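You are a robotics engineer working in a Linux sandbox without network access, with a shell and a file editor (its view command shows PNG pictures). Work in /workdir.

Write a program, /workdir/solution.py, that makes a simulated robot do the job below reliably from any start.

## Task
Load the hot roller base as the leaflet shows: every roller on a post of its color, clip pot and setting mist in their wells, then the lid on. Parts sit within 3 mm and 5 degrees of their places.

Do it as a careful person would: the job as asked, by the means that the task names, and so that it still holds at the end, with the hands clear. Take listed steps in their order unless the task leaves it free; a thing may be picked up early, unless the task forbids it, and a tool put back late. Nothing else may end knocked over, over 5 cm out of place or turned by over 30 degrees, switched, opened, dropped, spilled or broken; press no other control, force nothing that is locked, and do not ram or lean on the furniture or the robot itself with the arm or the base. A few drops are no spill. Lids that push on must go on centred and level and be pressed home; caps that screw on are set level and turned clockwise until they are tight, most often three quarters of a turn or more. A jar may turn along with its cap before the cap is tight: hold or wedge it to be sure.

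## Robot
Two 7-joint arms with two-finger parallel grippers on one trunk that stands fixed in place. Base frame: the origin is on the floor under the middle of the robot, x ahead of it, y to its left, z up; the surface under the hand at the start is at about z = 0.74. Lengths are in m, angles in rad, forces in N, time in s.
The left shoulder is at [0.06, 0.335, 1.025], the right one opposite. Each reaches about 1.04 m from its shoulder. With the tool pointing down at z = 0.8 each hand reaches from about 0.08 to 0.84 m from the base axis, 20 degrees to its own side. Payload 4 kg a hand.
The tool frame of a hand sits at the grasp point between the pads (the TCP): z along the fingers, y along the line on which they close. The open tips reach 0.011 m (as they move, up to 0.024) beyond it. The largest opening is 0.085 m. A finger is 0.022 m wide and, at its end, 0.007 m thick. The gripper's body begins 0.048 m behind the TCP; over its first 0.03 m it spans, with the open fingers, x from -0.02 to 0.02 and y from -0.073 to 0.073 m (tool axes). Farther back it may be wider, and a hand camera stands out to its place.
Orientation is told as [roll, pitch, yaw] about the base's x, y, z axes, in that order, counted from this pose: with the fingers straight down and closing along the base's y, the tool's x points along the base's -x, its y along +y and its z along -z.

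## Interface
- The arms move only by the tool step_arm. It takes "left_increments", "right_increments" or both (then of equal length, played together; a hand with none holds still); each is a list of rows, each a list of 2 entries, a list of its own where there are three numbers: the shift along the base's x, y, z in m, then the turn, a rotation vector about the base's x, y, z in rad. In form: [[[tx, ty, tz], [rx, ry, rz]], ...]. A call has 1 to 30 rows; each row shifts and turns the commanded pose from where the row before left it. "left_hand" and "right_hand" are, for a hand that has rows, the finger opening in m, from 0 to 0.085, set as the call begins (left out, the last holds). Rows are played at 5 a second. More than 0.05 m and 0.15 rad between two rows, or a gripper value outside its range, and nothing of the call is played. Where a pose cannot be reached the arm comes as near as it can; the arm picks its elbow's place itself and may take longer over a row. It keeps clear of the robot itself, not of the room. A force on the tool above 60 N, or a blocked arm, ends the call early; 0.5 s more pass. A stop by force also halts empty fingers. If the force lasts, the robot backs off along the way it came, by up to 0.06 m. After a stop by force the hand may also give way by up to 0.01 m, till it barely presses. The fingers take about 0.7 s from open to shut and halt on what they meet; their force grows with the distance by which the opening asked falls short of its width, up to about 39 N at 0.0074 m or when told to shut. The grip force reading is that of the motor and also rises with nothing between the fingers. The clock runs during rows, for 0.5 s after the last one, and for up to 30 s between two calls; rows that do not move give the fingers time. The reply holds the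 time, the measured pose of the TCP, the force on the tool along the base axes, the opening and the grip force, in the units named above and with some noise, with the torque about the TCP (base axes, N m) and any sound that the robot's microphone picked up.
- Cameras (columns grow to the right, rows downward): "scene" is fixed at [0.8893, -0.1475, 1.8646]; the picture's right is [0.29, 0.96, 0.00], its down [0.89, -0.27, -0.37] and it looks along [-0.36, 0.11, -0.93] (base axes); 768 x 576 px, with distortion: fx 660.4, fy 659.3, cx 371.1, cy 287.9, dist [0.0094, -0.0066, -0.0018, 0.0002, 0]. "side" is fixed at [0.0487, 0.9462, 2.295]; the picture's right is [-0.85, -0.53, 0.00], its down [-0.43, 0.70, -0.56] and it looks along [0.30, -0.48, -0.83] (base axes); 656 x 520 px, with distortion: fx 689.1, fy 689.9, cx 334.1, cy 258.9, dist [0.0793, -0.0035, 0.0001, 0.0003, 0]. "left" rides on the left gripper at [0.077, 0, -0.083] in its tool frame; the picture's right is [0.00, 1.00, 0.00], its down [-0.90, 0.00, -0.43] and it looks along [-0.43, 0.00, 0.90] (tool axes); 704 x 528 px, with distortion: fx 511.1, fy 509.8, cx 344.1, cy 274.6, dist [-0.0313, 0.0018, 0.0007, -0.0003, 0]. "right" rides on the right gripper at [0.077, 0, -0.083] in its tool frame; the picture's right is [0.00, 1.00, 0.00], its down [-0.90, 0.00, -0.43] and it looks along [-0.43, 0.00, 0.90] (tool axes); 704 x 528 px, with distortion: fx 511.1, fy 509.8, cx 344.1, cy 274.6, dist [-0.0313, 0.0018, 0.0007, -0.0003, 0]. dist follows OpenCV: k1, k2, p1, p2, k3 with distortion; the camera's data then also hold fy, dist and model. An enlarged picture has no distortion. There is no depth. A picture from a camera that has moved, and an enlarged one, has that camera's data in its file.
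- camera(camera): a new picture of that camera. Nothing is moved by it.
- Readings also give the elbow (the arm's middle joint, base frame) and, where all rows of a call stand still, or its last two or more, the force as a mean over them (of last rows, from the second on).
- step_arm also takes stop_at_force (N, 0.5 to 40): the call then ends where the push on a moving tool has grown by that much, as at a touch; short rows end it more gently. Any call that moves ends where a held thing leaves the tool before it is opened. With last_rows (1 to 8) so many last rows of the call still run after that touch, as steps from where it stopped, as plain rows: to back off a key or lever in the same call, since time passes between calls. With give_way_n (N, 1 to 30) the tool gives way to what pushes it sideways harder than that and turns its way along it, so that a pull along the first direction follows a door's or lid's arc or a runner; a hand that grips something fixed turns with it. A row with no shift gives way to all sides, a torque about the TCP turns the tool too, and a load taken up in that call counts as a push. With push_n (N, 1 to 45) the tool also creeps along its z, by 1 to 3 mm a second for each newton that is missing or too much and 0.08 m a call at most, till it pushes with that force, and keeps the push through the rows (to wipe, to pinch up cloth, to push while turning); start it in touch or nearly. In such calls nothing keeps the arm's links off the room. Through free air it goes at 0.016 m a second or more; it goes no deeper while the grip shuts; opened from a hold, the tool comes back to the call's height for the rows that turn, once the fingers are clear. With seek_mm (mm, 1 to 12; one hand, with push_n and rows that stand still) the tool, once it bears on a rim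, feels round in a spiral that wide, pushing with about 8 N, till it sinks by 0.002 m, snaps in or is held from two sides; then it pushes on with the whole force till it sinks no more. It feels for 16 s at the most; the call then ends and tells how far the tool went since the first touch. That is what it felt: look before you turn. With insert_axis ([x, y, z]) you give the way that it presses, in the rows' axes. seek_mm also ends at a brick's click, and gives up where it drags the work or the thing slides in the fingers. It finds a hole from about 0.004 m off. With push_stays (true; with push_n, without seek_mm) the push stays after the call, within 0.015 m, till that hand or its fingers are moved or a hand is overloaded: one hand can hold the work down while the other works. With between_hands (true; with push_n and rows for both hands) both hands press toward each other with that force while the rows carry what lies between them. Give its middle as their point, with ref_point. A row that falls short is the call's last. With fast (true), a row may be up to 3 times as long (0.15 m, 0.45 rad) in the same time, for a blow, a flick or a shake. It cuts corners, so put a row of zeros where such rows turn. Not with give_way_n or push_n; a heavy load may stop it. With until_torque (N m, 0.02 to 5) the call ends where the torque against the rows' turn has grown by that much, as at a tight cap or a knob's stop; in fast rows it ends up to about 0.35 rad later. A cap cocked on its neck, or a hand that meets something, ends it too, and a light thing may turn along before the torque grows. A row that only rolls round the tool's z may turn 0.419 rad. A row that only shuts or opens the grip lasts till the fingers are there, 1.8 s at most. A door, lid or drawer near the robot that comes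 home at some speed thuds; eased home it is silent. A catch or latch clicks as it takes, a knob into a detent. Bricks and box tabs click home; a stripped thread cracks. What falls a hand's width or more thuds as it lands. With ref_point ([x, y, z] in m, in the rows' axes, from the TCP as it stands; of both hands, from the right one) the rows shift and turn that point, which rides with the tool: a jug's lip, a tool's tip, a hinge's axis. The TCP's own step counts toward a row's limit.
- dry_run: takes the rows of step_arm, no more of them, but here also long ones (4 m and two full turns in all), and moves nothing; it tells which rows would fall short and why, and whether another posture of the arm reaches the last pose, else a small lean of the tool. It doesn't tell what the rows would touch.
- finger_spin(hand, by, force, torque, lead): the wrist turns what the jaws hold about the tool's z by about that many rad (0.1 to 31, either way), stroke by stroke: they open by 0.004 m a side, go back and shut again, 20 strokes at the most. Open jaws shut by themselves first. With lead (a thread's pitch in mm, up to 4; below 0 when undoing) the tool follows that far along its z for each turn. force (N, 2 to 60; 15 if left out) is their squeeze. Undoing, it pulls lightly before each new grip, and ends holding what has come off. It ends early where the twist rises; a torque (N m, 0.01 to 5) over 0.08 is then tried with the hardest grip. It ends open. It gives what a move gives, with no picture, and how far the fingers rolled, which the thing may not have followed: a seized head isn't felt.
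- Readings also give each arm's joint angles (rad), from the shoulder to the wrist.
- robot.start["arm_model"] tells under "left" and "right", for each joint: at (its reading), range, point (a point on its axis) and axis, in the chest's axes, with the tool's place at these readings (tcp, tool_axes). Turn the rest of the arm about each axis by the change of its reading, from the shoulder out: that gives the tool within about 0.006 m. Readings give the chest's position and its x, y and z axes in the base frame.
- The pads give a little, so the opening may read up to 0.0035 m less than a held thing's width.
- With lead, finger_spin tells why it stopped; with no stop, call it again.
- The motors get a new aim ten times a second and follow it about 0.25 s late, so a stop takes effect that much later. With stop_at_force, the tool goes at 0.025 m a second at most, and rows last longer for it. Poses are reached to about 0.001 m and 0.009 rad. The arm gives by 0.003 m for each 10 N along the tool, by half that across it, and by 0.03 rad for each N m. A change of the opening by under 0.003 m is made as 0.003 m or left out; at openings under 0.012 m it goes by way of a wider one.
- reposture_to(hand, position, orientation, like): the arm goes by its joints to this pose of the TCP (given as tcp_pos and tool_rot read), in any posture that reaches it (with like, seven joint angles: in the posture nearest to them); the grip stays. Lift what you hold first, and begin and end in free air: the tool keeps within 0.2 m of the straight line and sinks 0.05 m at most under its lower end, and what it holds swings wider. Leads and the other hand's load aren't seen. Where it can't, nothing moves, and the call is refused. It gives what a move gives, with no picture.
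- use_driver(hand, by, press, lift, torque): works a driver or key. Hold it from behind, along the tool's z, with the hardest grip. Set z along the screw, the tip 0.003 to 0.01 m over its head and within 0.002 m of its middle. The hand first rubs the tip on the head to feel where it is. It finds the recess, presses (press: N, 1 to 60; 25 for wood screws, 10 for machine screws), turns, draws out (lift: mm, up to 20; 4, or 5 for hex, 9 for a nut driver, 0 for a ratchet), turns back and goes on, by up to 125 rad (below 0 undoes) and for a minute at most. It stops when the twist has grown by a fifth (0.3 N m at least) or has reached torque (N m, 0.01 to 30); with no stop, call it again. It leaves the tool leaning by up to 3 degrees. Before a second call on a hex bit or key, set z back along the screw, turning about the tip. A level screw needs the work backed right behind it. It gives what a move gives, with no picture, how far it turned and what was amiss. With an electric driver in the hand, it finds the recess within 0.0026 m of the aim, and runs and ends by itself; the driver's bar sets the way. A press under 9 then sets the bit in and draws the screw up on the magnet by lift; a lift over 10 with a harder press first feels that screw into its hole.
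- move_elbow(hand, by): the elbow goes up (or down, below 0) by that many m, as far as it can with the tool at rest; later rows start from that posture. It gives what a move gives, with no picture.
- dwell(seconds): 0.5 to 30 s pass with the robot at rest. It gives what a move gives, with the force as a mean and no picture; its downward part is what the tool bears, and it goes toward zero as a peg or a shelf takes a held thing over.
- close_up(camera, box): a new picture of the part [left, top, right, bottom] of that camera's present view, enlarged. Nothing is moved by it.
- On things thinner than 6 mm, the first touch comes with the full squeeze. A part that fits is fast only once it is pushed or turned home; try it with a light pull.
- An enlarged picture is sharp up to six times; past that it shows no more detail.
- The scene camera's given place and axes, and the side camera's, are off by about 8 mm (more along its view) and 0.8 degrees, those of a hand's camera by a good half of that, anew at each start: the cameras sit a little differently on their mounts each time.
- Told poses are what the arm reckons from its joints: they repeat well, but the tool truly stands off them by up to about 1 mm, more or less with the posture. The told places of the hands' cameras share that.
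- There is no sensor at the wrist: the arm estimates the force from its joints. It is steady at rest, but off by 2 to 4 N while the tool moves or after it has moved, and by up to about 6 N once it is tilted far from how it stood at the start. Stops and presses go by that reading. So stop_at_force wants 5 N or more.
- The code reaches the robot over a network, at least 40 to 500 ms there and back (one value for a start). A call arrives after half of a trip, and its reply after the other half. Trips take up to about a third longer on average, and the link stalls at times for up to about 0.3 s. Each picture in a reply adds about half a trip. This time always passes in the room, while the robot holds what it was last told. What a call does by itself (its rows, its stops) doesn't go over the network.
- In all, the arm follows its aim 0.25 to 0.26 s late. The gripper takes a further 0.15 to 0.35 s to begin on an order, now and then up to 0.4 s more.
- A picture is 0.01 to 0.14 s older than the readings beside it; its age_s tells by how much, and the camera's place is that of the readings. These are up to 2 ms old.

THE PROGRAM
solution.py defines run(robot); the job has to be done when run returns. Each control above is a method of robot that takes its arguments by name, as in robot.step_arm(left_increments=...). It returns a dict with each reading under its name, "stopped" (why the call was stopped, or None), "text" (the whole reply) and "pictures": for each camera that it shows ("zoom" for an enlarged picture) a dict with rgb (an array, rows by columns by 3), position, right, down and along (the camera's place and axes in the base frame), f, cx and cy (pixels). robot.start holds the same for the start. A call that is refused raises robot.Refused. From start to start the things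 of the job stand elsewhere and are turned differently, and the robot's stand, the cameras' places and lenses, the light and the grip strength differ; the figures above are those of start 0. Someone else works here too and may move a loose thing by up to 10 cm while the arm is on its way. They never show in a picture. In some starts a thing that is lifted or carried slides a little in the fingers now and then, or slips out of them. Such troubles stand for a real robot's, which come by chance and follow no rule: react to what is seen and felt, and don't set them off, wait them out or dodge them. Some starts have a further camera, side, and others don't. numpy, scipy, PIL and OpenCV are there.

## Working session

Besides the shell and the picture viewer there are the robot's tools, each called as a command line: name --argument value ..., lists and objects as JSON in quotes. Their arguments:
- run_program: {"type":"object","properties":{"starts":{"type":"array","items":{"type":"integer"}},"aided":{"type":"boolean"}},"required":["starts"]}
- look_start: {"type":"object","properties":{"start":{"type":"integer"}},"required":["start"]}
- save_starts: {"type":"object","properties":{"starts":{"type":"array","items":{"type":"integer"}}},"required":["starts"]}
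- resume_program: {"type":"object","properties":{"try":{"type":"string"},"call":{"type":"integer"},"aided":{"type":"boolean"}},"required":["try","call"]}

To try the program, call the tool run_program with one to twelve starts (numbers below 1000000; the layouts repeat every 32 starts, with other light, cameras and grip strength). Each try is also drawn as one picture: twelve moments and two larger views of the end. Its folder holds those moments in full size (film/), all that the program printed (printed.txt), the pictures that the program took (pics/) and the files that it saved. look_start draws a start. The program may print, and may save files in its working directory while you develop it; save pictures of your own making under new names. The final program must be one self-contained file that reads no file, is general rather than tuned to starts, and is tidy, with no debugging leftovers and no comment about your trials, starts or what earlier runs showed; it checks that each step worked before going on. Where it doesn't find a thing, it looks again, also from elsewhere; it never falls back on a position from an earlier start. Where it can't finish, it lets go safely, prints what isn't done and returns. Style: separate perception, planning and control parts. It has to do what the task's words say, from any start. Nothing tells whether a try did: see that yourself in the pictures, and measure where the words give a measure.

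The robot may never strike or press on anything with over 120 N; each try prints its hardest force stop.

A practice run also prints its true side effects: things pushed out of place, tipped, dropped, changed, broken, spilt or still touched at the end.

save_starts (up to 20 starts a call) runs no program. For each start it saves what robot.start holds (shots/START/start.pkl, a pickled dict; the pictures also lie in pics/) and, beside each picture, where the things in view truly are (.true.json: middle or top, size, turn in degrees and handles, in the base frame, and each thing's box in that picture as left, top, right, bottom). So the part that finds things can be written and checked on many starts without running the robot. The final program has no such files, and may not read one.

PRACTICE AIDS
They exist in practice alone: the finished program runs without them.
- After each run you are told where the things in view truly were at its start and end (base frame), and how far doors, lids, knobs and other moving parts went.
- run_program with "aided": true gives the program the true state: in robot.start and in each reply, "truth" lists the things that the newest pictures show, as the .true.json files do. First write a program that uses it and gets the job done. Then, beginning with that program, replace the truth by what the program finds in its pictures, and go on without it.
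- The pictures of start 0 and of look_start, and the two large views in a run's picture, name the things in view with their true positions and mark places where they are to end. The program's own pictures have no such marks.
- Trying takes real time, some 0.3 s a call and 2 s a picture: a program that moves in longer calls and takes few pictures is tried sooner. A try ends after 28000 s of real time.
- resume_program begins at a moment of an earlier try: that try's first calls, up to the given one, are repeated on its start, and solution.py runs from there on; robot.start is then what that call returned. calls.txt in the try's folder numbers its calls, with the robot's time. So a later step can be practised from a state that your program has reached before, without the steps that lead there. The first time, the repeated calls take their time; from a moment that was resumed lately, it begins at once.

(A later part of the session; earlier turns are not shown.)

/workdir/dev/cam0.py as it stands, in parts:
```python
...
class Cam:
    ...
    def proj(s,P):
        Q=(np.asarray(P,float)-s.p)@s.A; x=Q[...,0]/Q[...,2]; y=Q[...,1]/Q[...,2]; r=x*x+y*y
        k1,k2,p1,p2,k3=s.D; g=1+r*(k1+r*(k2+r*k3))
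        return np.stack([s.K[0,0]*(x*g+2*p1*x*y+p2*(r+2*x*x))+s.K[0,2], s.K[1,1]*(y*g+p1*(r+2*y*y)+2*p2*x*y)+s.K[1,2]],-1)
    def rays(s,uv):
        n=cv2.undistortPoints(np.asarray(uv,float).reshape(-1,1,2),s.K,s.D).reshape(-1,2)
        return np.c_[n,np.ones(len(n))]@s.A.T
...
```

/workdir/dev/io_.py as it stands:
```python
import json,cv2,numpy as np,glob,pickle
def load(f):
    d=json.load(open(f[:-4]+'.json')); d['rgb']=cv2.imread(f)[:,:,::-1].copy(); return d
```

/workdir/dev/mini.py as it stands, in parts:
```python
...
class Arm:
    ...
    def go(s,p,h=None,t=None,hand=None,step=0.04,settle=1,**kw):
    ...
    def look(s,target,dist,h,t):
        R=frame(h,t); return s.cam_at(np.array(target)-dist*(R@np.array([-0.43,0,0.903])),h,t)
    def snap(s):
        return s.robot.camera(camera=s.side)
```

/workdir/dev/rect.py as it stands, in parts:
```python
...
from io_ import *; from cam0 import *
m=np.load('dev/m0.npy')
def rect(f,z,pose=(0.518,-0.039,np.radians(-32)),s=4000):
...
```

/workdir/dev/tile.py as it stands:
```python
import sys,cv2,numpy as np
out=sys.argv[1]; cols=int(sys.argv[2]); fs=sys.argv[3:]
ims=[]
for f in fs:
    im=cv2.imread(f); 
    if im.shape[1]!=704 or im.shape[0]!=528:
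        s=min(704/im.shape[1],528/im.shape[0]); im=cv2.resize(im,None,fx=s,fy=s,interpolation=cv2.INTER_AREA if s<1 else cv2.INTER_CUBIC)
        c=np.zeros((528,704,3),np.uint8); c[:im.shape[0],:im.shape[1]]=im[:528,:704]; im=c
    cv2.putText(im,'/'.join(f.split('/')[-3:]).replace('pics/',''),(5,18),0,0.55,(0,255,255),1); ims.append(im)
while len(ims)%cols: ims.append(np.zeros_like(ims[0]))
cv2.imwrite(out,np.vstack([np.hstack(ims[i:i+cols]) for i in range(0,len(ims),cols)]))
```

View /workdir/dev/t.png

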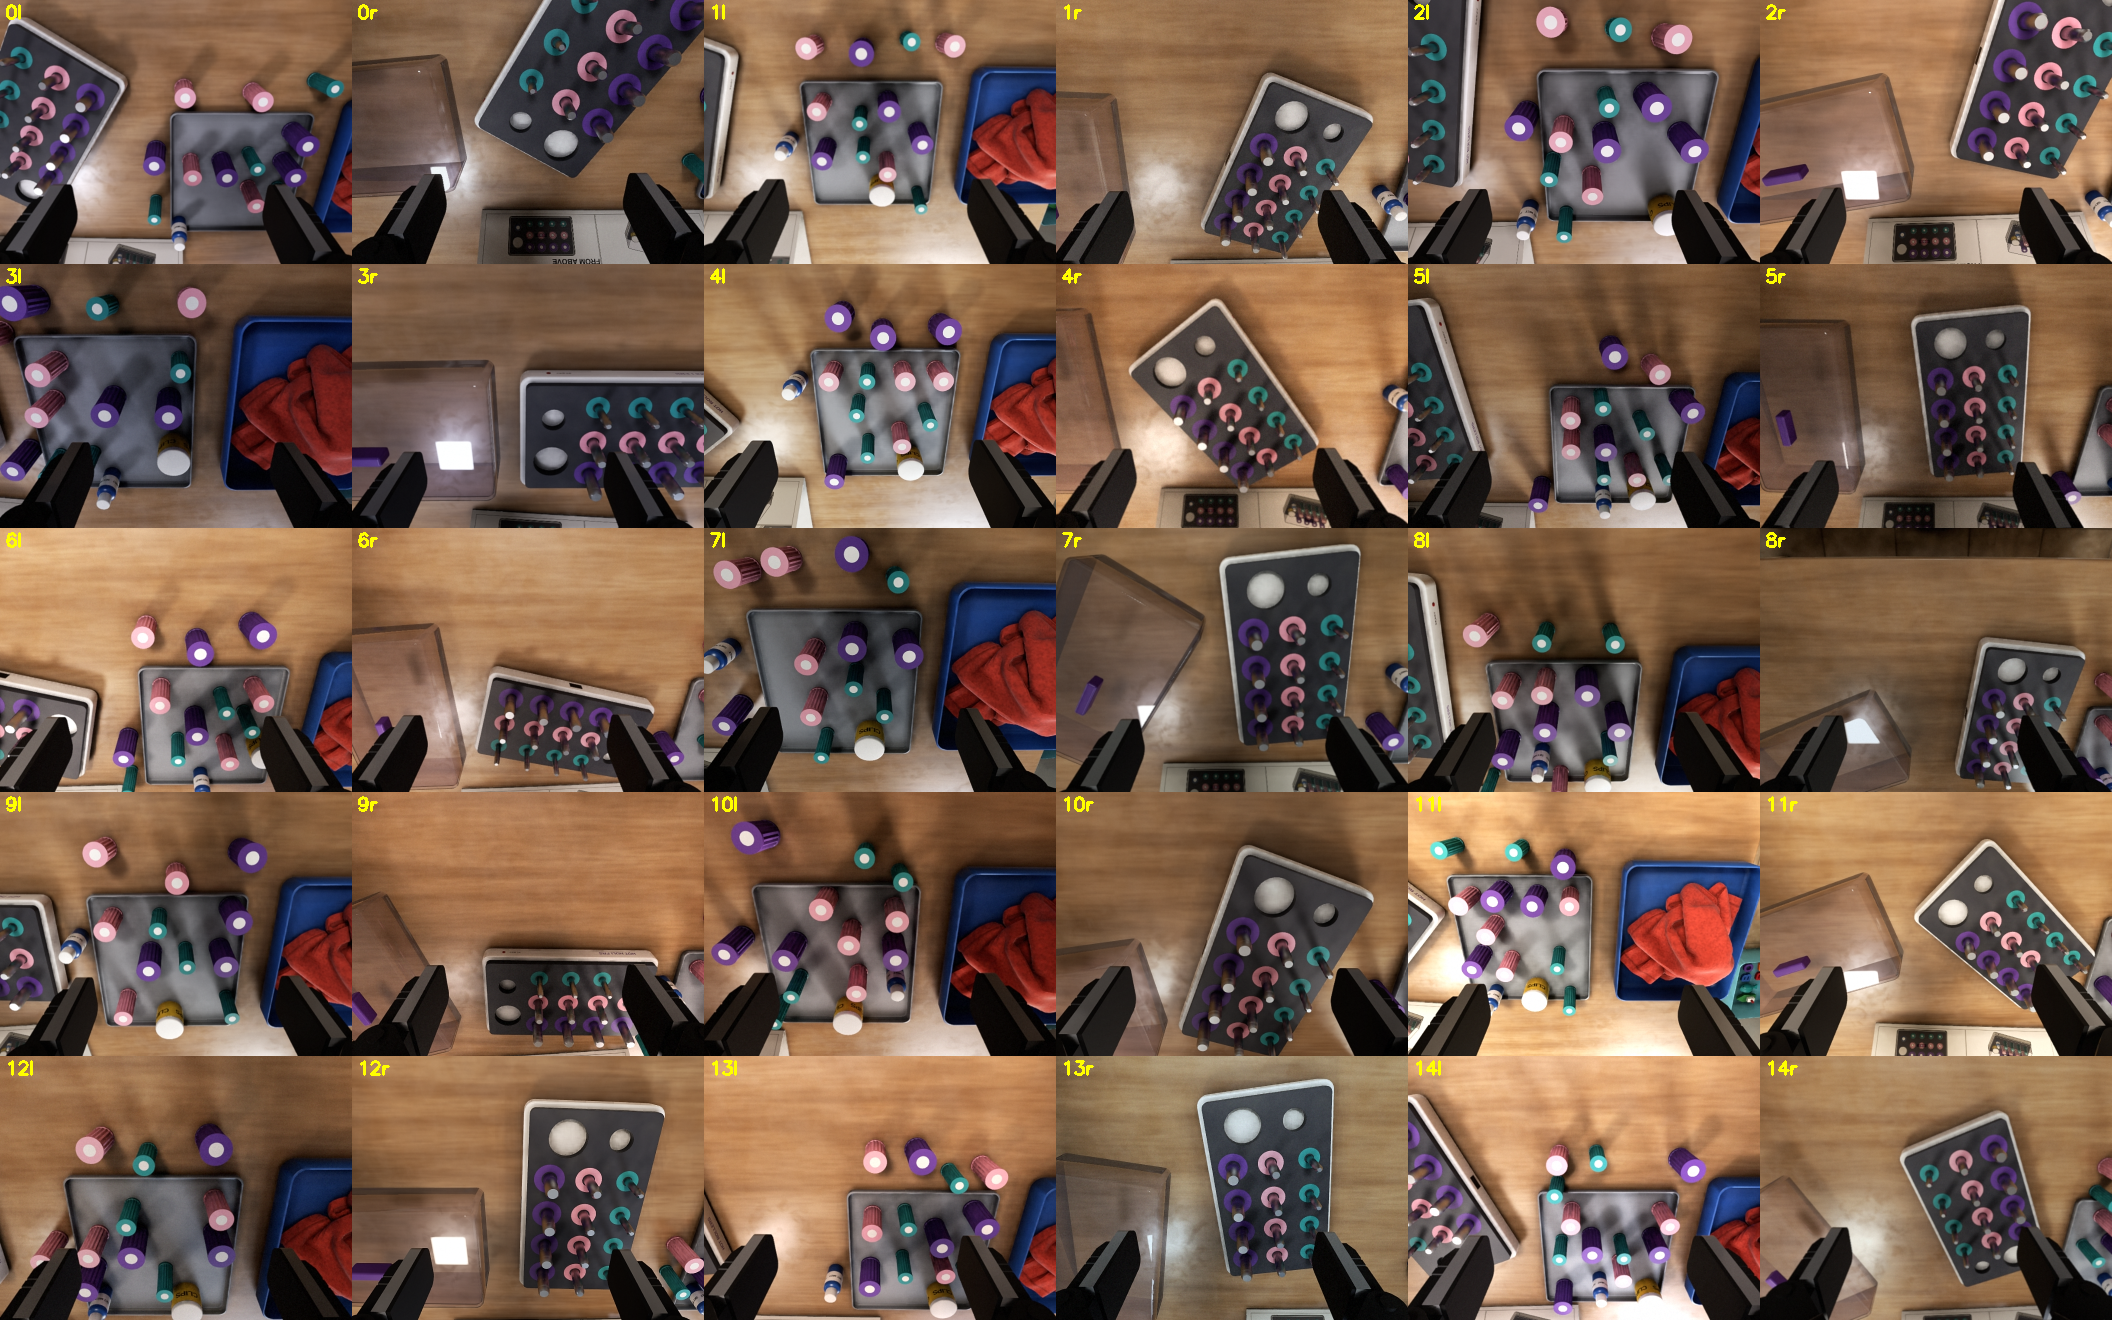

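```bash
cd /workdir; cat > dev/fitbase.py <<'E'
import sys; sys.path.insert(0,'dev')
from io_ import *; from cam0 import *
from scipy.optimize import least_squares
from scipy.ndimage import gaussian_filter1d
m=np.load('dev/m0.npy')
pics=[load(f'runs/004_start0/pics/{n}_left.png') for n in ('035','038','040','042','045','047','049','052')]
names='x y yaw z u0 du vL vM vS rL rM rS hu hv w1u w1v w1r w2u w2v w2r zr bu bv'.split()
x0=np.array([0.518,-0.039,np.radians(-32.4),0.781,-0.116,0.058,0.056,0,-0.056,0.0215,0.019,0.016,0.152,0.087,0.114,0.033,0.0265,0.114,-0.037,0.016,0.768,0.157,0.092])
a=np.linspace(0,2*np.pi,40,endpoint=False); C=np.c_[np.cos(a),np.sin(a)]
def model(x):
    d=dict(zip(names,x)); P=[];N=[];K=[]
    for k,(v,r) in enumerate(((d['vL'],d['rL']),(d['vM'],d['rM']),(d['vS'],d['rS']))):
        for i in range(4): P.append([d['u0']+i*d['du'],v]+r*C);N.append(C);K+=[k]*len(C)
    for u,v,r in ((d['w1u'],d['w1v'],d['w1r']),(d['w2u'],d['w2v'],d['w2r'])): P.append([u,v]+r*C);N.append(C);K+=[3]*len(C)
    s=np.linspace(-0.9,0.9,40)
    for sg in (1,-1):
        P.append(np.c_[s*0.15,0*s+sg*d['hv']]);N.append(np.tile([0,sg],(40,1)));K+=[4]*40
        P.append(np.c_[0*s+sg*d['hu'],s*0.08]);N.append(np.tile([sg,0],(40,1)));K+=[4]*40
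    P=np.vstack(P);N=np.vstack(N);c,sn=np.cos(d['yaw']),np.sin(d['yaw']);R=np.array([[c,-sn],[sn,c]])
    return np.c_[P@R.T+x[:2],np.full(len(P),d['z'])],np.c_[N@R.T,np.zeros(len(P))],np.array(K)
x=np.r_[x0,np.zeros(2*len(pics))]
for reach in (0.004,0.002,0.0015,0.0015):
    P,N,K=model(x); obs=[]
    for i,d in enumerate(pics):
        c=Cam(d,m); s=np.linspace(-reach-0.001,reach+0.001,41); off=np.r_[x[len(x0)+2*i:len(x0)+2*i+2],0]
        uv=c.proj(P[:,None]+off+s[None,:,None]*N[:,None]).astype(np.float32)
        ok=(uv.min((1,2))>1)&(uv[...,0].max(1)<702)&(uv[...,1].max(1)<526)
        W=cv2.remap(cv2.GaussianBlur(d['rgb'].astype(np.float32),(0,0),0.8),uv[...,0],uv[...,1],cv2.INTER_LINEAR)
        r,g,b=W[...,0],W[...,1],W[...,2]
        F=np.select([K[:,None]==0,K[:,None]==1,K[:,None]==2,K[:,None]==3],[b-g,r,g-r,g],-(r+g+b)/3)
        G=-gaussian_filter1d(F,2,axis=1,order=1); j=G[:,4:-4].argmax(1)+4; n=np.arange(len(j))
        dj=0.5*(G[n,j-1]-G[n,j+1])/(G[n,j-1]-2*G[n,j]+G[n,j+1]-1e-9)
        ss=s[j]+np.clip(dj,-1,1)*(s[1]-s[0]); ok&=(F[:,:3].mean(1)-F[:,-3:].mean(1)>20)&(j>4)&(j<36)
        E=P+off+ss[:,None]*N
        # only edges that face the camera (wells) or away (deck)
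        face=((c.p-P)*N).sum(1)
        ok&=np.where(K==3,face>0.01,np.where(K==4,face<-0.01,True))
        obs.append((c,ok,c.rays(c.proj(E[ok]))))
    def res(x):
        P,N,K=model(x); o=[]
        for i,(c,ok,r) in enumerate(obs):
            E=c.p+r*((x[3]-c.p[2])/r[:,2])[:,None]; off=np.r_[x[len(x0)+2*i:len(x0)+2*i+2],0]
            o.append(((E-P[ok]-off)*N[ok]).sum(1))
        return np.r_[np.concatenate(o),x[len(x0):]*0.5,(x[20:23]-x0[20:23])]
    sol=least_squares(res,x,x_scale=1e-3,loss='cauchy',f_scale=2e-4); x=sol.x
    print(len(sol.fun),np.median(abs(sol.fun))*1000)
print({k:round(v*1000,2) for k,v in zip(names,x)},np.degrees(x[2])); print((x[len(x0):]*1000).round(2))
# post tops by hand-free search of the bright/flat disc height is done elsewhere
E
python3 dev/fitbase.py
cat > dev/rect2.py <<'E'
import sys; sys.path.insert(0,'dev')
from io_ import *; from cam0 import *
m=np.load('dev/m0.npy')
# vertical planes through posts, seen from the low view
d=load('runs/003_start0/pics/014_left.png'); c=Cam(d,m); yaw=np.radians(-32.4); R=np.array([[np.cos(yaw),-np.sin(yaw)],[np.sin(yaw),np.cos(yaw)]])
out=[]
for uvp in ([-0.116,0.056],[-0.116,0],[-0.116,-0.056],[-0.152,-0.087]):
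    p=R@uvp+[0.518,-0.039]; v=p-c.p[:2]; v/=np.linalg.norm(v); t=np.array([v[1],-v[0]])
    S,Z=np.meshgrid(np.arange(-0.025,0.025,1/7000),np.arange(0.85,0.735,-1/7000))
    uv=c.proj(np.stack([p[0]+S*t[0],p[1]+S*t[1],Z],-1)).astype(np.float32)
    im=cv2.remap(d['rgb'],uv[...,0],uv[...,1],cv2.INTER_CUBIC)[:,:,::-1]; im=(255*(im/255.)**0.6).astype(np.uint8).copy()
    for k in range(-20,21,5):
        x=int((k*0.001+0.025)*7000); cv2.line(im,(x,0),(x,im.shape[0]),(0,160,0),1); cv2.putText(im,str(k),(x,12),0,0.4,(0,0,255))
    for k in range(740,850,10):
        y=int((0.85-k*0.001)*7000); cv2.line(im,(0,y),(im.shape[1],y),(0,160,0),1); cv2.putText(im,str(k),(0,y),0,0.4,(0,0,255))
    out.append(im)
cv2.imwrite('dev/t.png',np.hstack(out))
E
python3 dev/rect2.py
```

```text
4270 0.06612206476417103
4507 0.06791009374738773
4540 0.07376269616894059
4540 0.07393328100145163
{'x': np.float64(517.21), 'y': np.float64(-39.18), 'yaw': np.float64(-568.07), 'z': np.float64(786.13), 'u0': np.float64(-112.15), 'du': np.float64(56.05), 'vL': np.float64(55.12), 'vM': np.float64(0.07), 'vS': np.float64(-55.01), 'rL': np.float64(21.6), 'rM': np.float64(18.66), 'rS': np.float64(15.58), 'hu': np.float64(150.03), 'hv': np.float64(85.24), 'w1u': np.float64(112.8), 'w1v': np.float64(34.11), 'w1r': np.float64(25.74), 'w2u': np.float64(112.75), 'w2v': np.float64(-35.78), 'w2r': np.float64(15.65), 'zr': np.float64(768.0), 'bu': np.float64(157.0), 'bv': np.float64(92.0)} -32.54793872573239
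[ 0.04 -0.12 -0.09 -0.24 -0.04  0.34  0.19  0.32 -0.13 -0.22 -0.28  0.34
  0.25 -0.31  0.07  0.06]
```

View /workdir/dev/t.png

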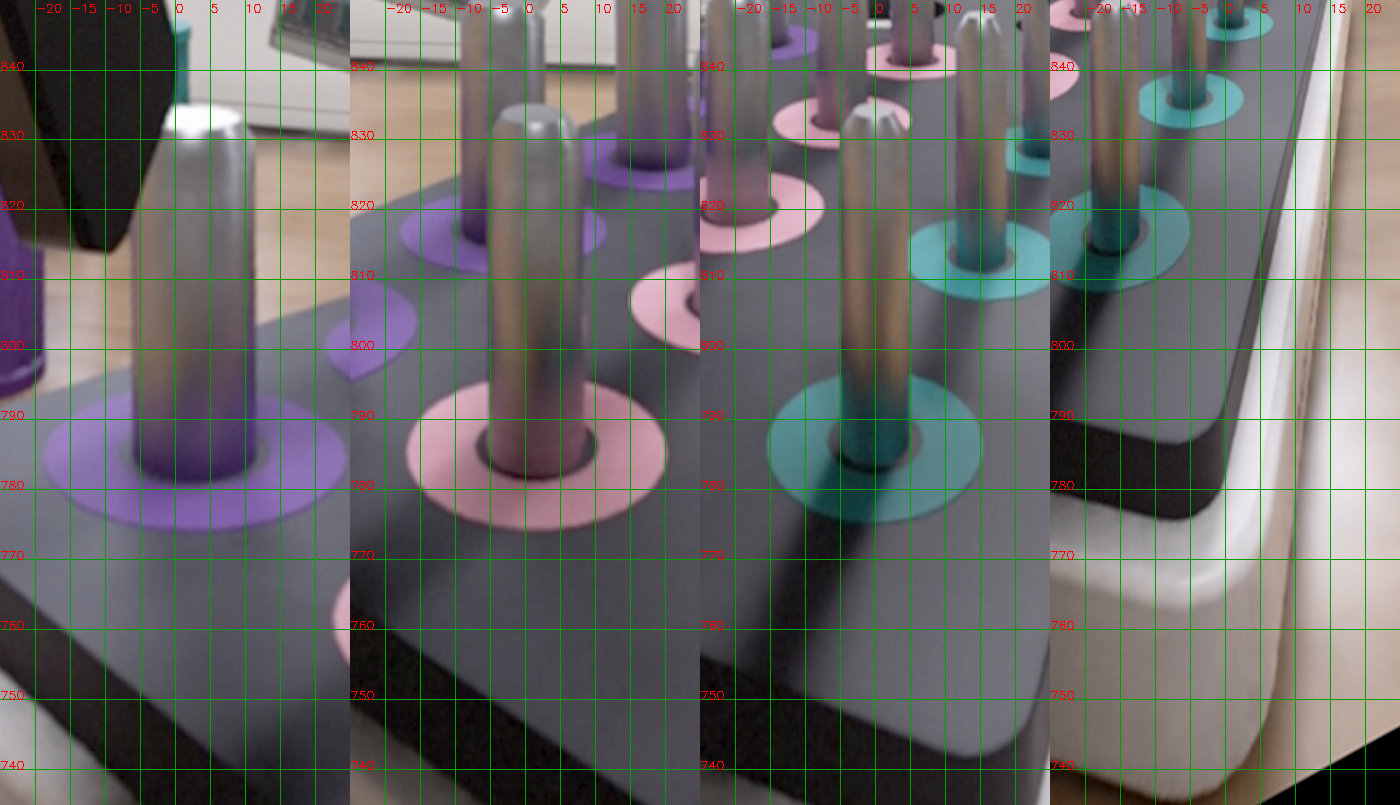

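```bash
cd /workdir; cat dev/mini.py > solution.py; cat >> solution.py <<'E'
def run(robot):
    L=Arm(robot,'left'); Rr=Arm(robot,'right'); d=np.radians
    Rr.go([0.35,-0.5,1.05],0,d(25))
    L.go([0.5,0.25,1.05],0,d(25))
    yaw=d(-32.55); B=np.array([[np.cos(yaw),-np.sin(yaw)],[np.sin(yaw),np.cos(yaw)]]); b=np.array([0.5172,-0.0392])
    def tr(r,name):
        print('   truth',[(t['name'][:9],t['centre'],t['tilt']) for t in r['truth'] if name in t['name'] and t['centre'][1]<0.14] if isinstance(r['truth'],list) else r['truth'])
    def job(name,xy,top,dia,h,uv,h2,seat,off=(0,0),depth=0.008,t=d(25),side=False):
        print('==',name,off)
        L.go([*xy,0.94],h,t,hand=dia+0.014); L.snap()
        L.go([*xy,top+0.035],h,t); L.snap()
        L.go([*xy,top-depth],h,t,step=0.015)
        L.go(L.p,hand=dia-0.007,settle=5); L.snap()
        L.go([*xy,0.93],h,t); L.snap()
        if side:
            L.go([0.5,0.05,1.0],d(0),t)
            Rr.go([0.45,-0.25,1.0],d(90),d(25))
            Rr.look([0.5,0.05,0.97],0.25,d(90),d(110)); Rr.snap()
            Rr.go([0.45,-0.25,1.0],d(90),d(25)); Rr.go([0.35,-0.5,1.05],0,d(25))
        q=b+B@uv+off
        L.go([*q,0.93],h2,t); L.go([*q,0.905],h2,t); r=L.snap(); tr(r,name)
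        L.go([*q,seat-depth-0.003],h2,t,step=0.01,stop_at_force=8,settle=0)
        print('   z-seat',L.p[2]-(seat-depth)); r=L.snap(); tr(r,name)
        L.go(L.p,hand=dia+0.008,settle=5)
        L.go([*L.p[:2],0.95],h2,t); r=L.snap(); tr(r,name)
    job('large',[0.566,0.163],0.802,0.037,d(-70),[-0.112,0.055],d(-10),0.848,side=True)
    job('large',[0.587,0.285],0.806,0.037,d(-90),[-0.056,0.055],d(-10),0.848,off=(0.0015,0))
    job('large',[0.527,0.408],0.806,0.037,d(0),[0,0.055],d(-10),0.848,off=(0,0.0025))
    job('medium',[0.45,0.212],0.802,0.031,d(0),[0,0.0],d(-10),0.848,off=(-0.0025,0))
    job('small',[0.683,0.159],0.802,0.025,d(0),[0,-0.055],d(-10),0.848,off=(0.0035,0))
    L.go([0.55,0.3,0.95],0,d(25))
    L.look([0.738,0.208,0.78],0.16,d(-20),d(70)); L.snap()
    L.go([L.p[0],L.p[1],0.95],0,d(25))
    job('clip',[0.71,0.410],0.792,0.05,d(0),[0.113,0.034],d(-32),0.822,depth=0.003)
    job('mist',[0.738,0.207],0.816,0.03,d(0),[0.113,-0.036],d(-32),0.846,depth=0.025)
    L.look([0.518,-0.038,0.8],0.42,0,d(25)); L.snap()
E
```

```text
(no output)
```

run_program --starts '[0]' --aided true

```text
start 0: the program ran to its end; ended at 178 s after 133 calls; force stops 0; side effects: none; picture: runs/005_start0/film.png
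truly, at the start (base frame, m): hot roller base middle [0.518, -0.038, 0.787], turned -32.0 degrees; large hot roller middle [0.587, 0.286, 0.775], turned -90.0 degrees; large hot roller middle [0.527, 0.409, 0.775], turned -153.0 degrees; large hot roller middle [0.566, 0.164, 0.771], turned -171.0 degrees; large hot roller middle [0.587, 0.402, 0.775], turned -90.0 degrees; medium hot roller middle [0.647, 0.344, 0.775], turned -90.0 degrees; medium hot roller middle [0.45, 0.213, 0.771], turned 92.0 degrees; medium hot roller middle [0.455, 0.327, 0.771], turned 1.0 degrees; medium hot roller middle [0.587, 0.228, 0.775], turned -90.0 degrees; small hot roller middle [0.57, 0.335, 0.775], turned -34.0 degrees; small hot roller middle [0.647, 0.402, 0.775], turned -90.0 degrees; small hot roller middle [0.435, 0.43, 0.771], turned -164.0 degrees; small hot roller middle [0.683, 0.16, 0.771], turned 33.0 degrees; clip pot middle [0.71, 0.411, 0.768], turned -19.0 degrees; setting mist middle [0.738, 0.208, 0.78], turned 26.0 degrees; roller set lid middle [0.608, -0.381, 0.794], turned -86.0 degrees
truly, at the end (base frame, m): hot roller base middle [0.518, -0.038, 0.787], turned -32.0 degrees; large hot roller middle [0.501, 0.038, 0.817], turned -10.0 degrees; large hot roller middle [0.548, 0.009, 0.817], turned -163.0 degrees; large hot roller middle [0.452, 0.069, 0.817], turned -111.0 degrees; large hot roller middle [0.587, 0.402, 0.775], turned -90.0 degrees; medium hot roller middle [0.647, 0.344, 0.775], turned -90.0 degrees; medium hot roller middle [0.517, -0.038, 0.817], turned 83.0 degrees; medium hot roller middle [0.455, 0.327, 0.771], turned 1.0 degrees; medium hot roller middle [0.587, 0.226, 0.775], turned -90.0 degrees; small hot roller middle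 [0.57, 0.335, 0.775], turned -34.0 degrees; small hot roller middle [0.647, 0.402, 0.775], turned -90.0 degrees; small hot roller middle [0.435, 0.43, 0.771], turned -164.0 degrees; small hot roller middle [0.535, -0.094, 0.799], turned 77.0 degrees; clip pot middle [0.631, -0.07, 0.798], turned -57.0 degrees; setting mist middle [0.594, -0.13, 0.81], turned -6.0 degrees; roller set lid middle [0.609, -0.38, 0.794], turned -86.0 degrees
0, 0)
left t=156.0 goal [0.738 0.207 0.94 ] 0.0 0.44 err mm [ 0.1 -0.2 -0.7] rot [0.003 0.005 0.003] F [ 2.4  1.5 -0.6] gap 0.0435 gf 0.0 q [ 0.56  0.76  0.65  1.29 -0.52  0.81  0.13] None ['stops so far: 1']
left t=157.6 goal [0.738 0.207 0.851] 0.0 0.44 err mm [ 0.4 -0.2  0.9] rot [-0.    -0.004 -0.   ] F [ 2.9  1.4 -1.7] gap 0.0435 gf 0.1 q [ 0.52  0.86  0.55  1.4  -0.58  0.59  0.2 ] None ['stops so far: 1']
left t=159.5 goal [0.738 0.207 0.791] 0.0 0.44 err mm [ 0.  -0.1 -0.5] rot [ 0.    -0.004  0.002] F [ 2.1  0.5 -0.1] gap 0.0435 gf 0.0 q [ 0.48  0.94  0.47  1.43 -0.62  0.46  0.24] None ['stops so far: 1']
left t=161.8 goal [0.738  0.2069 0.7905] 0.0 0.44 err mm [-0.1  0.1  0. ] rot [-0.     0.     0.002] F [ 1.9  0.4 -0.2] gap 0.0296 gf 22.8 q [ 0.48  0.94  0.47  1.43 -0.62  0.46  0.24] None ['stops so far: 1']
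left t=163.4 goal [0.738 0.207 0.93 ] 0.0 0.44 err mm [-0.1 -0.2  0.4] rot [ 0.002  0.    -0.001] F [ 2.   1.9 -0.1] gap 0.0296 gf 22.8 q [ 0.55  0.77  0.62  1.31 -0.51  0.77  0.14] None ['stops so far: 1']
left t=166.2 goal [ 0.5931 -0.1303  0.93  ] -0.56 0.44 err mm [-0.5  0.1  0.1] rot [-0.003  0.006 -0.003] F [ 2.  -0.3 -1.3] gap 0.0296 gf 23.1 q [ 1.    0.78  0.52  1.24 -0.43  0.79  0.1 ] None ['stops so far: 1']
left t=167.2 goal [ 0.5931 -0.1303  0.905 ] -0.56 0.44 err mm [-0.2 -0.3  0.1] rot [ 0.003 -0.004  0.001] F [ 2.6  0.2 -0.2] gap 0.0296 gf 23.3 q [ 1.    0.81  0.5   1.27 -0.43  0.72  0.11] None ['stops so far: 1']
   truth [('setting m', [0.593, -0.13, 0.895], 0)]
left t=171.4 goal [ 0.5931 -0.1303  0.818 ] -0.56 0.44 err mm [0.5 0.  2.6] rot [-0.003 -0.002  0.001] F [0.9 2.1 4.7] gap 0.0296 gf 23.3 q [ 0.96  0.91  0.41  1.35 -0.48  0.53  0.16] None ['stops so far: 1']
   z-seat -0.00039999999999995595
   truth [('setting m', [0.594, -0.13, 0.81], 0)]
left t=173.6 goal [ 0.5936 -0.1303  0.8206] -0.56 0.44 err mm [-0.3  0.3 -2.7] rot [ 0.001  0.005 -0.001] F [ 2.1  0.6 -0.4] gap 0.0384 gf 0.1 q [ 0.96  0.91  0.41  1.35 -0.48  0.53  0.16] None ['stops so far: 1']
left t=175.2 goal [ 0.5933 -0.13    0.95  ] -0.56 0.44 err mm [ 0.4  0.  -0.4] rot [-0.001  0.002 -0.001] F [ 3.2  0.  -0.7] gap 0.0384 gf 0.1 q [ 0.99  0.76  0.49  1.2  -0.38  0.83  0.07] None ['stops so far: 1']
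   truth [('setting m', [0.594, -0.13, 0.81], 0)]
left t=177.4 goal [ 0.4867 -0.038   1.1123] 0 0.44 err mm [-0.1 -0.5  0. ] rot [ 0.002  0.003 -0.003] F [ 2.4 -0.2  0.5] gap 0.0384 gf 0.1 q [ 1.42  0.47  0.89  1.27 -0.11  1.2  -0.62] None ['stops so far: 1']
```

```bash
cd /workdir; R=$(ls -d runs/* | tail -1); cut -c1-330 $R/printed.txt | sed 's/ q \[[^]]*\]//; s/rot \[[^]]*\]//' | grep -v "gf 0\.[0-9] None" 
```

```text
== large (0, 0)
left t=19.2 goal [0.5656 0.1626 0.794 ] -1.22 0.44 err mm [ 0.8 -0.3  0.3]  F [1.1 0.2 0.5] gap 0.036 gf 22.7 None []
left t=20.8 goal [0.566 0.163 0.93 ] -1.22 0.44 err mm [-0.5 -0.3  0.3]  F [ 0.9 -1.  -1. ] gap 0.036 gf 23.0 None []
left t=23.7 goal [0.5  0.05 1.  ] 0.0 0.44 err mm [ 0.3  0.2 -0.1]  F [ 2.7  1.7 -0.1] gap 0.036 gf 23.1 None []
right t=29.9 goal [ 0.5    -0.0946  0.9498] 1.57 1.92 err mm [-0.6 -3.6  1.8]  F [ 0.6  1.2 -2.2] gap 0.0853 gf 0.1 stopped in row 12 (right hand): the arm was blocked (forearm on something outside); the commanded pose is now the measured one ['the right for
left t=37.5 goal [0.4524 0.0674 0.93  ] -0.17 0.44 err mm [-0.2  0.5  0.2]  F [ 1.6  0.1 -1.1] gap 0.036 gf 22.6 None ['stops so far: 1']
left t=38.4 goal [0.4524 0.0674 0.905 ] -0.17 0.44 err mm [-0.2 -0.1 -0.4]  F [0.8 0.2 0. ] gap 0.036 gf 22.7 None ['stops so far: 1']
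   truth [('large hot', [0.451, 0.068, 0.881], 0)]
left t=42.2 goal [0.4524 0.0674 0.837 ] -0.17 0.44 err mm [1.1 0.3 3.1]  F [2.9 1.5 1. ] gap 0.036 gf 23.4 stopped in row 7 (left hand): the force on the tool changed by as much as was asked; the commanded pose now lies on the row's line, as far along as the
   z-seat 9.999999999998899e-05
   truth [('large hot', [0.452, 0.069, 0.817], 0)]
   truth [('large hot', [0.452, 0.069, 0.817], 0)]
== large (0.0015, 0)
left t=54.1 goal [0.5876 0.2851 0.7985] -1.57 0.44 err mm [0.  0.  0.1]  F [ 1.9  1.7 -1.5] gap 0.0367 gf 30.1 None ['stops so far: 1']
left t=55.7 goal [0.587 0.285 0.93 ] -1.57 0.44 err mm [-0.1 -0.1  1. ]  F [ 2.5  1.6 -0.1] gap 0.0367 gf 30.3 None ['stops so far: 1']
left t=58.9 goal [0.5011 0.0373 0.93  ] -0.17 0.44 err mm [ 0.1  0.2 -0.9]  F [1.8 0.9 1.1] gap 0.0367 gf 30.1 None ['stops so far: 1']
left t=59.9 goal [0.5011 0.0373 0.905 ] -0.17 0.44 err mm [-0.6  0.1 -0.8]  F [1.4 0.3 1.4] gap 0.0367 gf 30.2 None ['stops so far: 1']
   truth [('large hot', [0.5, 0.038, 0.881], 0), ('large hot', [0.452, 0.069, 0.817], 0)]
left t=63.1 goal [0.5011 0.0373 0.837 ] -0.17 0.44 err mm [0.2 0.4 3.5]  F [0.1 3.3 6.2] gap 0.0367 gf 29.9 None ['stops so far: 1']
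   z-seat 0.000500000000000056
   truth [('large hot', [0.501, 0.038, 0.817], 0), ('large hot', [0.452, 0.069, 0.817], 0)]
   truth [('large hot', [0.501, 0.039, 0.817], 0), ('large hot', [0.452, 0.069, 0.817], 0)]
== large (0, 0.0025)
left t=74.4 goal [0.5265 0.4081 0.7981] 0.0 0.44 err mm [0.5 0.  0.1]  F [ 0.8  0.7 -1. ] gap 0.0367 gf 30.9 None ['stops so far: 1']
left t=76.3 goal [0.527 0.408 0.93 ] 0.0 0.44 err mm [-0.2 -0.5  0.9]  F [2.  0.9 0.9] gap 0.0367 gf 30.7 None ['stops so far: 1']
left t=79.3 goal [0.5468 0.0097 0.93  ] -0.17 0.44 err mm [-0.5  0.2 -1. ]  F [1.5 1.4 0.4] gap 0.0367 gf 30.3 None ['stops so far: 1']
left t=80.3 goal [0.5468 0.0097 0.905 ] -0.17 0.44 err mm [ 0.2  0.2 -0.2]  F [ 0.6 -0.1  0.6] gap 0.0367 gf 30.1 None ['stops so far: 1']
   truth [('large hot', [0.501, 0.039, 0.817], 0), ('large hot', [0.548, 0.011, 0.882], 0), ('large hot', [0.452, 0.069, 0.817], 0)]
left t=83.7 goal [0.5468 0.0097 0.837 ] -0.17 0.44 err mm [-0.2 -0.7  2.7]  F [-0.3 -1.3  5.1] gap 0.0367 gf 30.3 None ['stops so far: 1']
   z-seat -0.00029999999999996696
   truth [('large hot', [0.501, 0.039, 0.817], 0), ('large hot', [0.548, 0.009, 0.817], 0), ('large hot', [0.452, 0.069, 0.817], 0)]
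   truth [('large hot', [0.501, 0.039, 0.817], 0), ('large hot', [0.548, 0.01, 0.817], 0), ('large hot', [0.452, 0.069, 0.817], 0)]
== medium (-0.0025, 0)
left t=94.1 goal [0.4497 0.212  0.7935] 0.0 0.44 err mm [-0.1  0.1  0.7]  F [1.8 1.1 1.5] gap 0.0309 gf 30.8 None ['stops so far: 1']
left t=95.8 goal [0.45  0.212 0.93 ] 0.0 0.44 err mm [-0.5  0.4  0.2]  F [ 0.9  0.7 -0.3] gap 0.0309 gf 29.8 None ['stops so far: 1']
left t=98.2 goal [ 0.5147 -0.0392  0.93  ] -0.17 0.44 err mm [ 0.1  0.1 -0.6]  F [ 1.6  0.8 -0.1] gap 0.0309 gf 30.0 None ['stops so far: 1']
left t=99.1 goal [ 0.5147 -0.0392  0.905 ] -0.17 0.44 err mm [ 0.2 -0.3  1.1]  F [0.9 1.1 0.3] gap 0.0309 gf 29.9 None ['stops so far: 1']
   truth [('medium ho', [0.515, -0.039, 0.883], 0)]
left t=102.5 goal [ 0.5147 -0.0392  0.837 ] -0.17 0.44 err mm [2.1 0.6 3.1]  F [3.7 1.5 7.4] gap 0.0309 gf 30.3 None ['stops so far: 1']
   z-seat 9.999999999998899e-05
   truth [('medium ho', [0.517, -0.038, 0.817], 0)]
   truth [('medium ho', [0.517, -0.038, 0.817], 0)]
== small (0.0035, 0)
left t=113.2 goal [0.6825 0.1589 0.7934] 0.0 0.44 err mm [ 0.2 -0.3  0.3]  F [ 2.5  1.  -0.4] gap 0.0248 gf 30.5 None ['stops so far: 1']
left t=114.9 goal [0.683 0.159 0.93 ] 0.0 0.44 err mm [-0.2 -0.5  0.1]  F [2.3 2.5 0. ] gap 0.0248 gf 29.8 None ['stops so far: 1']
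left t=117.5 goal [ 0.4911 -0.0856  0.93  ] -0.17 0.44 err mm [-0.5 -0.1  0.1]  F [ 2.3  1.  -0.2] gap 0.0248 gf 29.3 None ['stops so far: 1']
left t=118.4 goal [ 0.4911 -0.0856  0.905 ] -0.17 0.44 err mm [ 0.5  0.5 -0.3]  F [1.3 1.1 0.5] gap 0.0248 gf 30.4 None ['stops so far: 1']
   truth [('small hot', [0.492, -0.085, 0.882], 0)]
left t=120.3 goal [ 0.4911 -0.0856  0.837 ] -0.17 0.44 err mm [ 1.4 -0.1 50.8]  F [1.3 1.7 0.6] gap 0.0248 gf 29.5 stopped in row 3 (left hand): the force on the tool changed by as much as was asked; the commanded pose now lies on the row's line, as far alon
   z-seat 0.047800000000000065
   truth [('small hot', [0.493, -0.085, 0.865], 0)]
   truth [('small hot', [0.535, -0.094, 0.799], 90)]
== clip (0, 0)
left t=138.9 goal [0.7103 0.4101 0.7892] 0.0 0.44 err mm [0. 0. 0.]  F [ 1.   0.7 -0.1] gap 0.05 gf 30.4 None ['stops so far: 1']
left t=140.5 goal [0.71 0.41 0.93] 0.0 0.44 err mm [-0.3  0.2 -0.5]  F [ 1.4  0.3 -1.4] gap 0.05 gf 30.2 None ['stops so far: 1']
left t=144.5 goal [ 0.6307 -0.0713  0.93  ] -0.56 0.44 err mm [-0.7  0.1 -0.3]  F [ 2.1  1.2 -1.4] gap 0.0496 gf 23.5 None ['stops so far: 1']
left t=145.4 goal [ 0.6307 -0.0713  0.905 ] -0.56 0.44 err mm [ 0.7  1.  -0.5]  F [3.  1.  0.6] gap 0.0496 gf 23.4 None ['stops so far: 1']
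   truth [('clip pot', [0.631, -0.07, 0.883], 0)]
left t=149.6 goal [ 0.6307 -0.0713  0.816 ] -0.56 0.44 err mm [0.2 0.3 3.6]  F [3.1 2.5 2.7] gap 0.0496 gf 23.6 None ['stops so far: 1']
   z-seat 0.0006000000000000449
   truth [('clip pot', [0.631, -0.07, 0.798], 0)]
   truth [('clip pot', [0.631, -0.07, 0.798], 0)]
== mist (0, 0)
left t=161.8 goal [0.738  0.2069 0.7905] 0.0 0.44 err mm [-0.1  0.1  0. ]  F [ 1.9  0.4 -0.2] gap 0.0296 gf 22.8 None ['stops so far: 1']
left t=163.4 goal [0.738 0.207 0.93 ] 0.0 0.44 err mm [-0.1 -0.2  0.4]  F [ 2.   1.9 -0.1] gap 0.0296 gf 22.8 None ['stops so far: 1']
left t=166.2 goal [ 0.5931 -0.1303  0.93  ] -0.56 0.44 err mm [-0.5  0.1  0.1]  F [ 2.  -0.3 -1.3] gap 0.0296 gf 23.1 None ['stops so far: 1']
left t=167.2 goal [ 0.5931 -0.1303  0.905 ] -0.56 0.44 err mm [-0.2 -0.3  0.1]  F [ 2.6  0.2 -0.2] gap 0.0296 gf 23.3 None ['stops so far: 1']
   truth [('setting m', [0.593, -0.13, 0.895], 0)]
left t=171.4 goal [ 0.5931 -0.1303  0.818 ] -0.56 0.44 err mm [0.5 0.  2.6]  F [0.9 2.1 4.7] gap 0.0296 gf 23.3 None ['stops so far: 1']
   z-seat -0.00039999999999995595
   truth [('setting m', [0.594, -0.13, 0.81], 0)]
   truth [('setting m', [0.594, -0.13, 0.81], 0)]
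```

```bash
cd /workdir; P=runs/005_start0/pics; F=($(ls $P/*.png | tail -n +5)); echo ${#F[@]}; for i in ${!F[@]}; do echo -n "$i:$(basename ${F[$i]}) "; done; python3 dev/tile.py dev/t.png 3 ${F[@]:0:8} ${F[26]};  python3 dev/tile.py dev/t2.png 3 ${F[33]} ${F[35]} ${F[36]} ${F[38]} ${F[41]} ${F[42]} ${F[44]} ${F[48]} ${F[51]}
```

```text
52
0:006_left.png 1:008_left.png 2:012_left.png 3:014_left.png 4:020_right.png 5:026_left.png 6:029_left.png 7:032_left.png 8:035_left.png 9:037_left.png 10:041_left.png 11:043_left.png 12:047_left.png 13:049_left.png 14:053_left.png 15:055_left.png 16:058_left.png 17:061_left.png 18:064_left.png 19:067_left.png 20:070_left.png 21:073_left.png 22:076_left.png 23:078_left.png 24:081_left.png 25:084_left.png 26:087_left.png 27:090_left.png 28:093_left.png 29:096_left.png 30:098_left.png 31:101_left.png 32:104_left.png 33:107_left.png 34:109_left.png 35:113_left.png 36:117_left.png 37:120_left.png 38:122_left.png 39:126_left.png 40:128_left.png 41:132_left.png 42:134_left.png 43:138_left.png 44:140_left.png 45:142_left.png 46:146_left.png 47:148_left.png 48:151_left.png 49:154_left.png 50:157_left.png 51:159_left.png 
```

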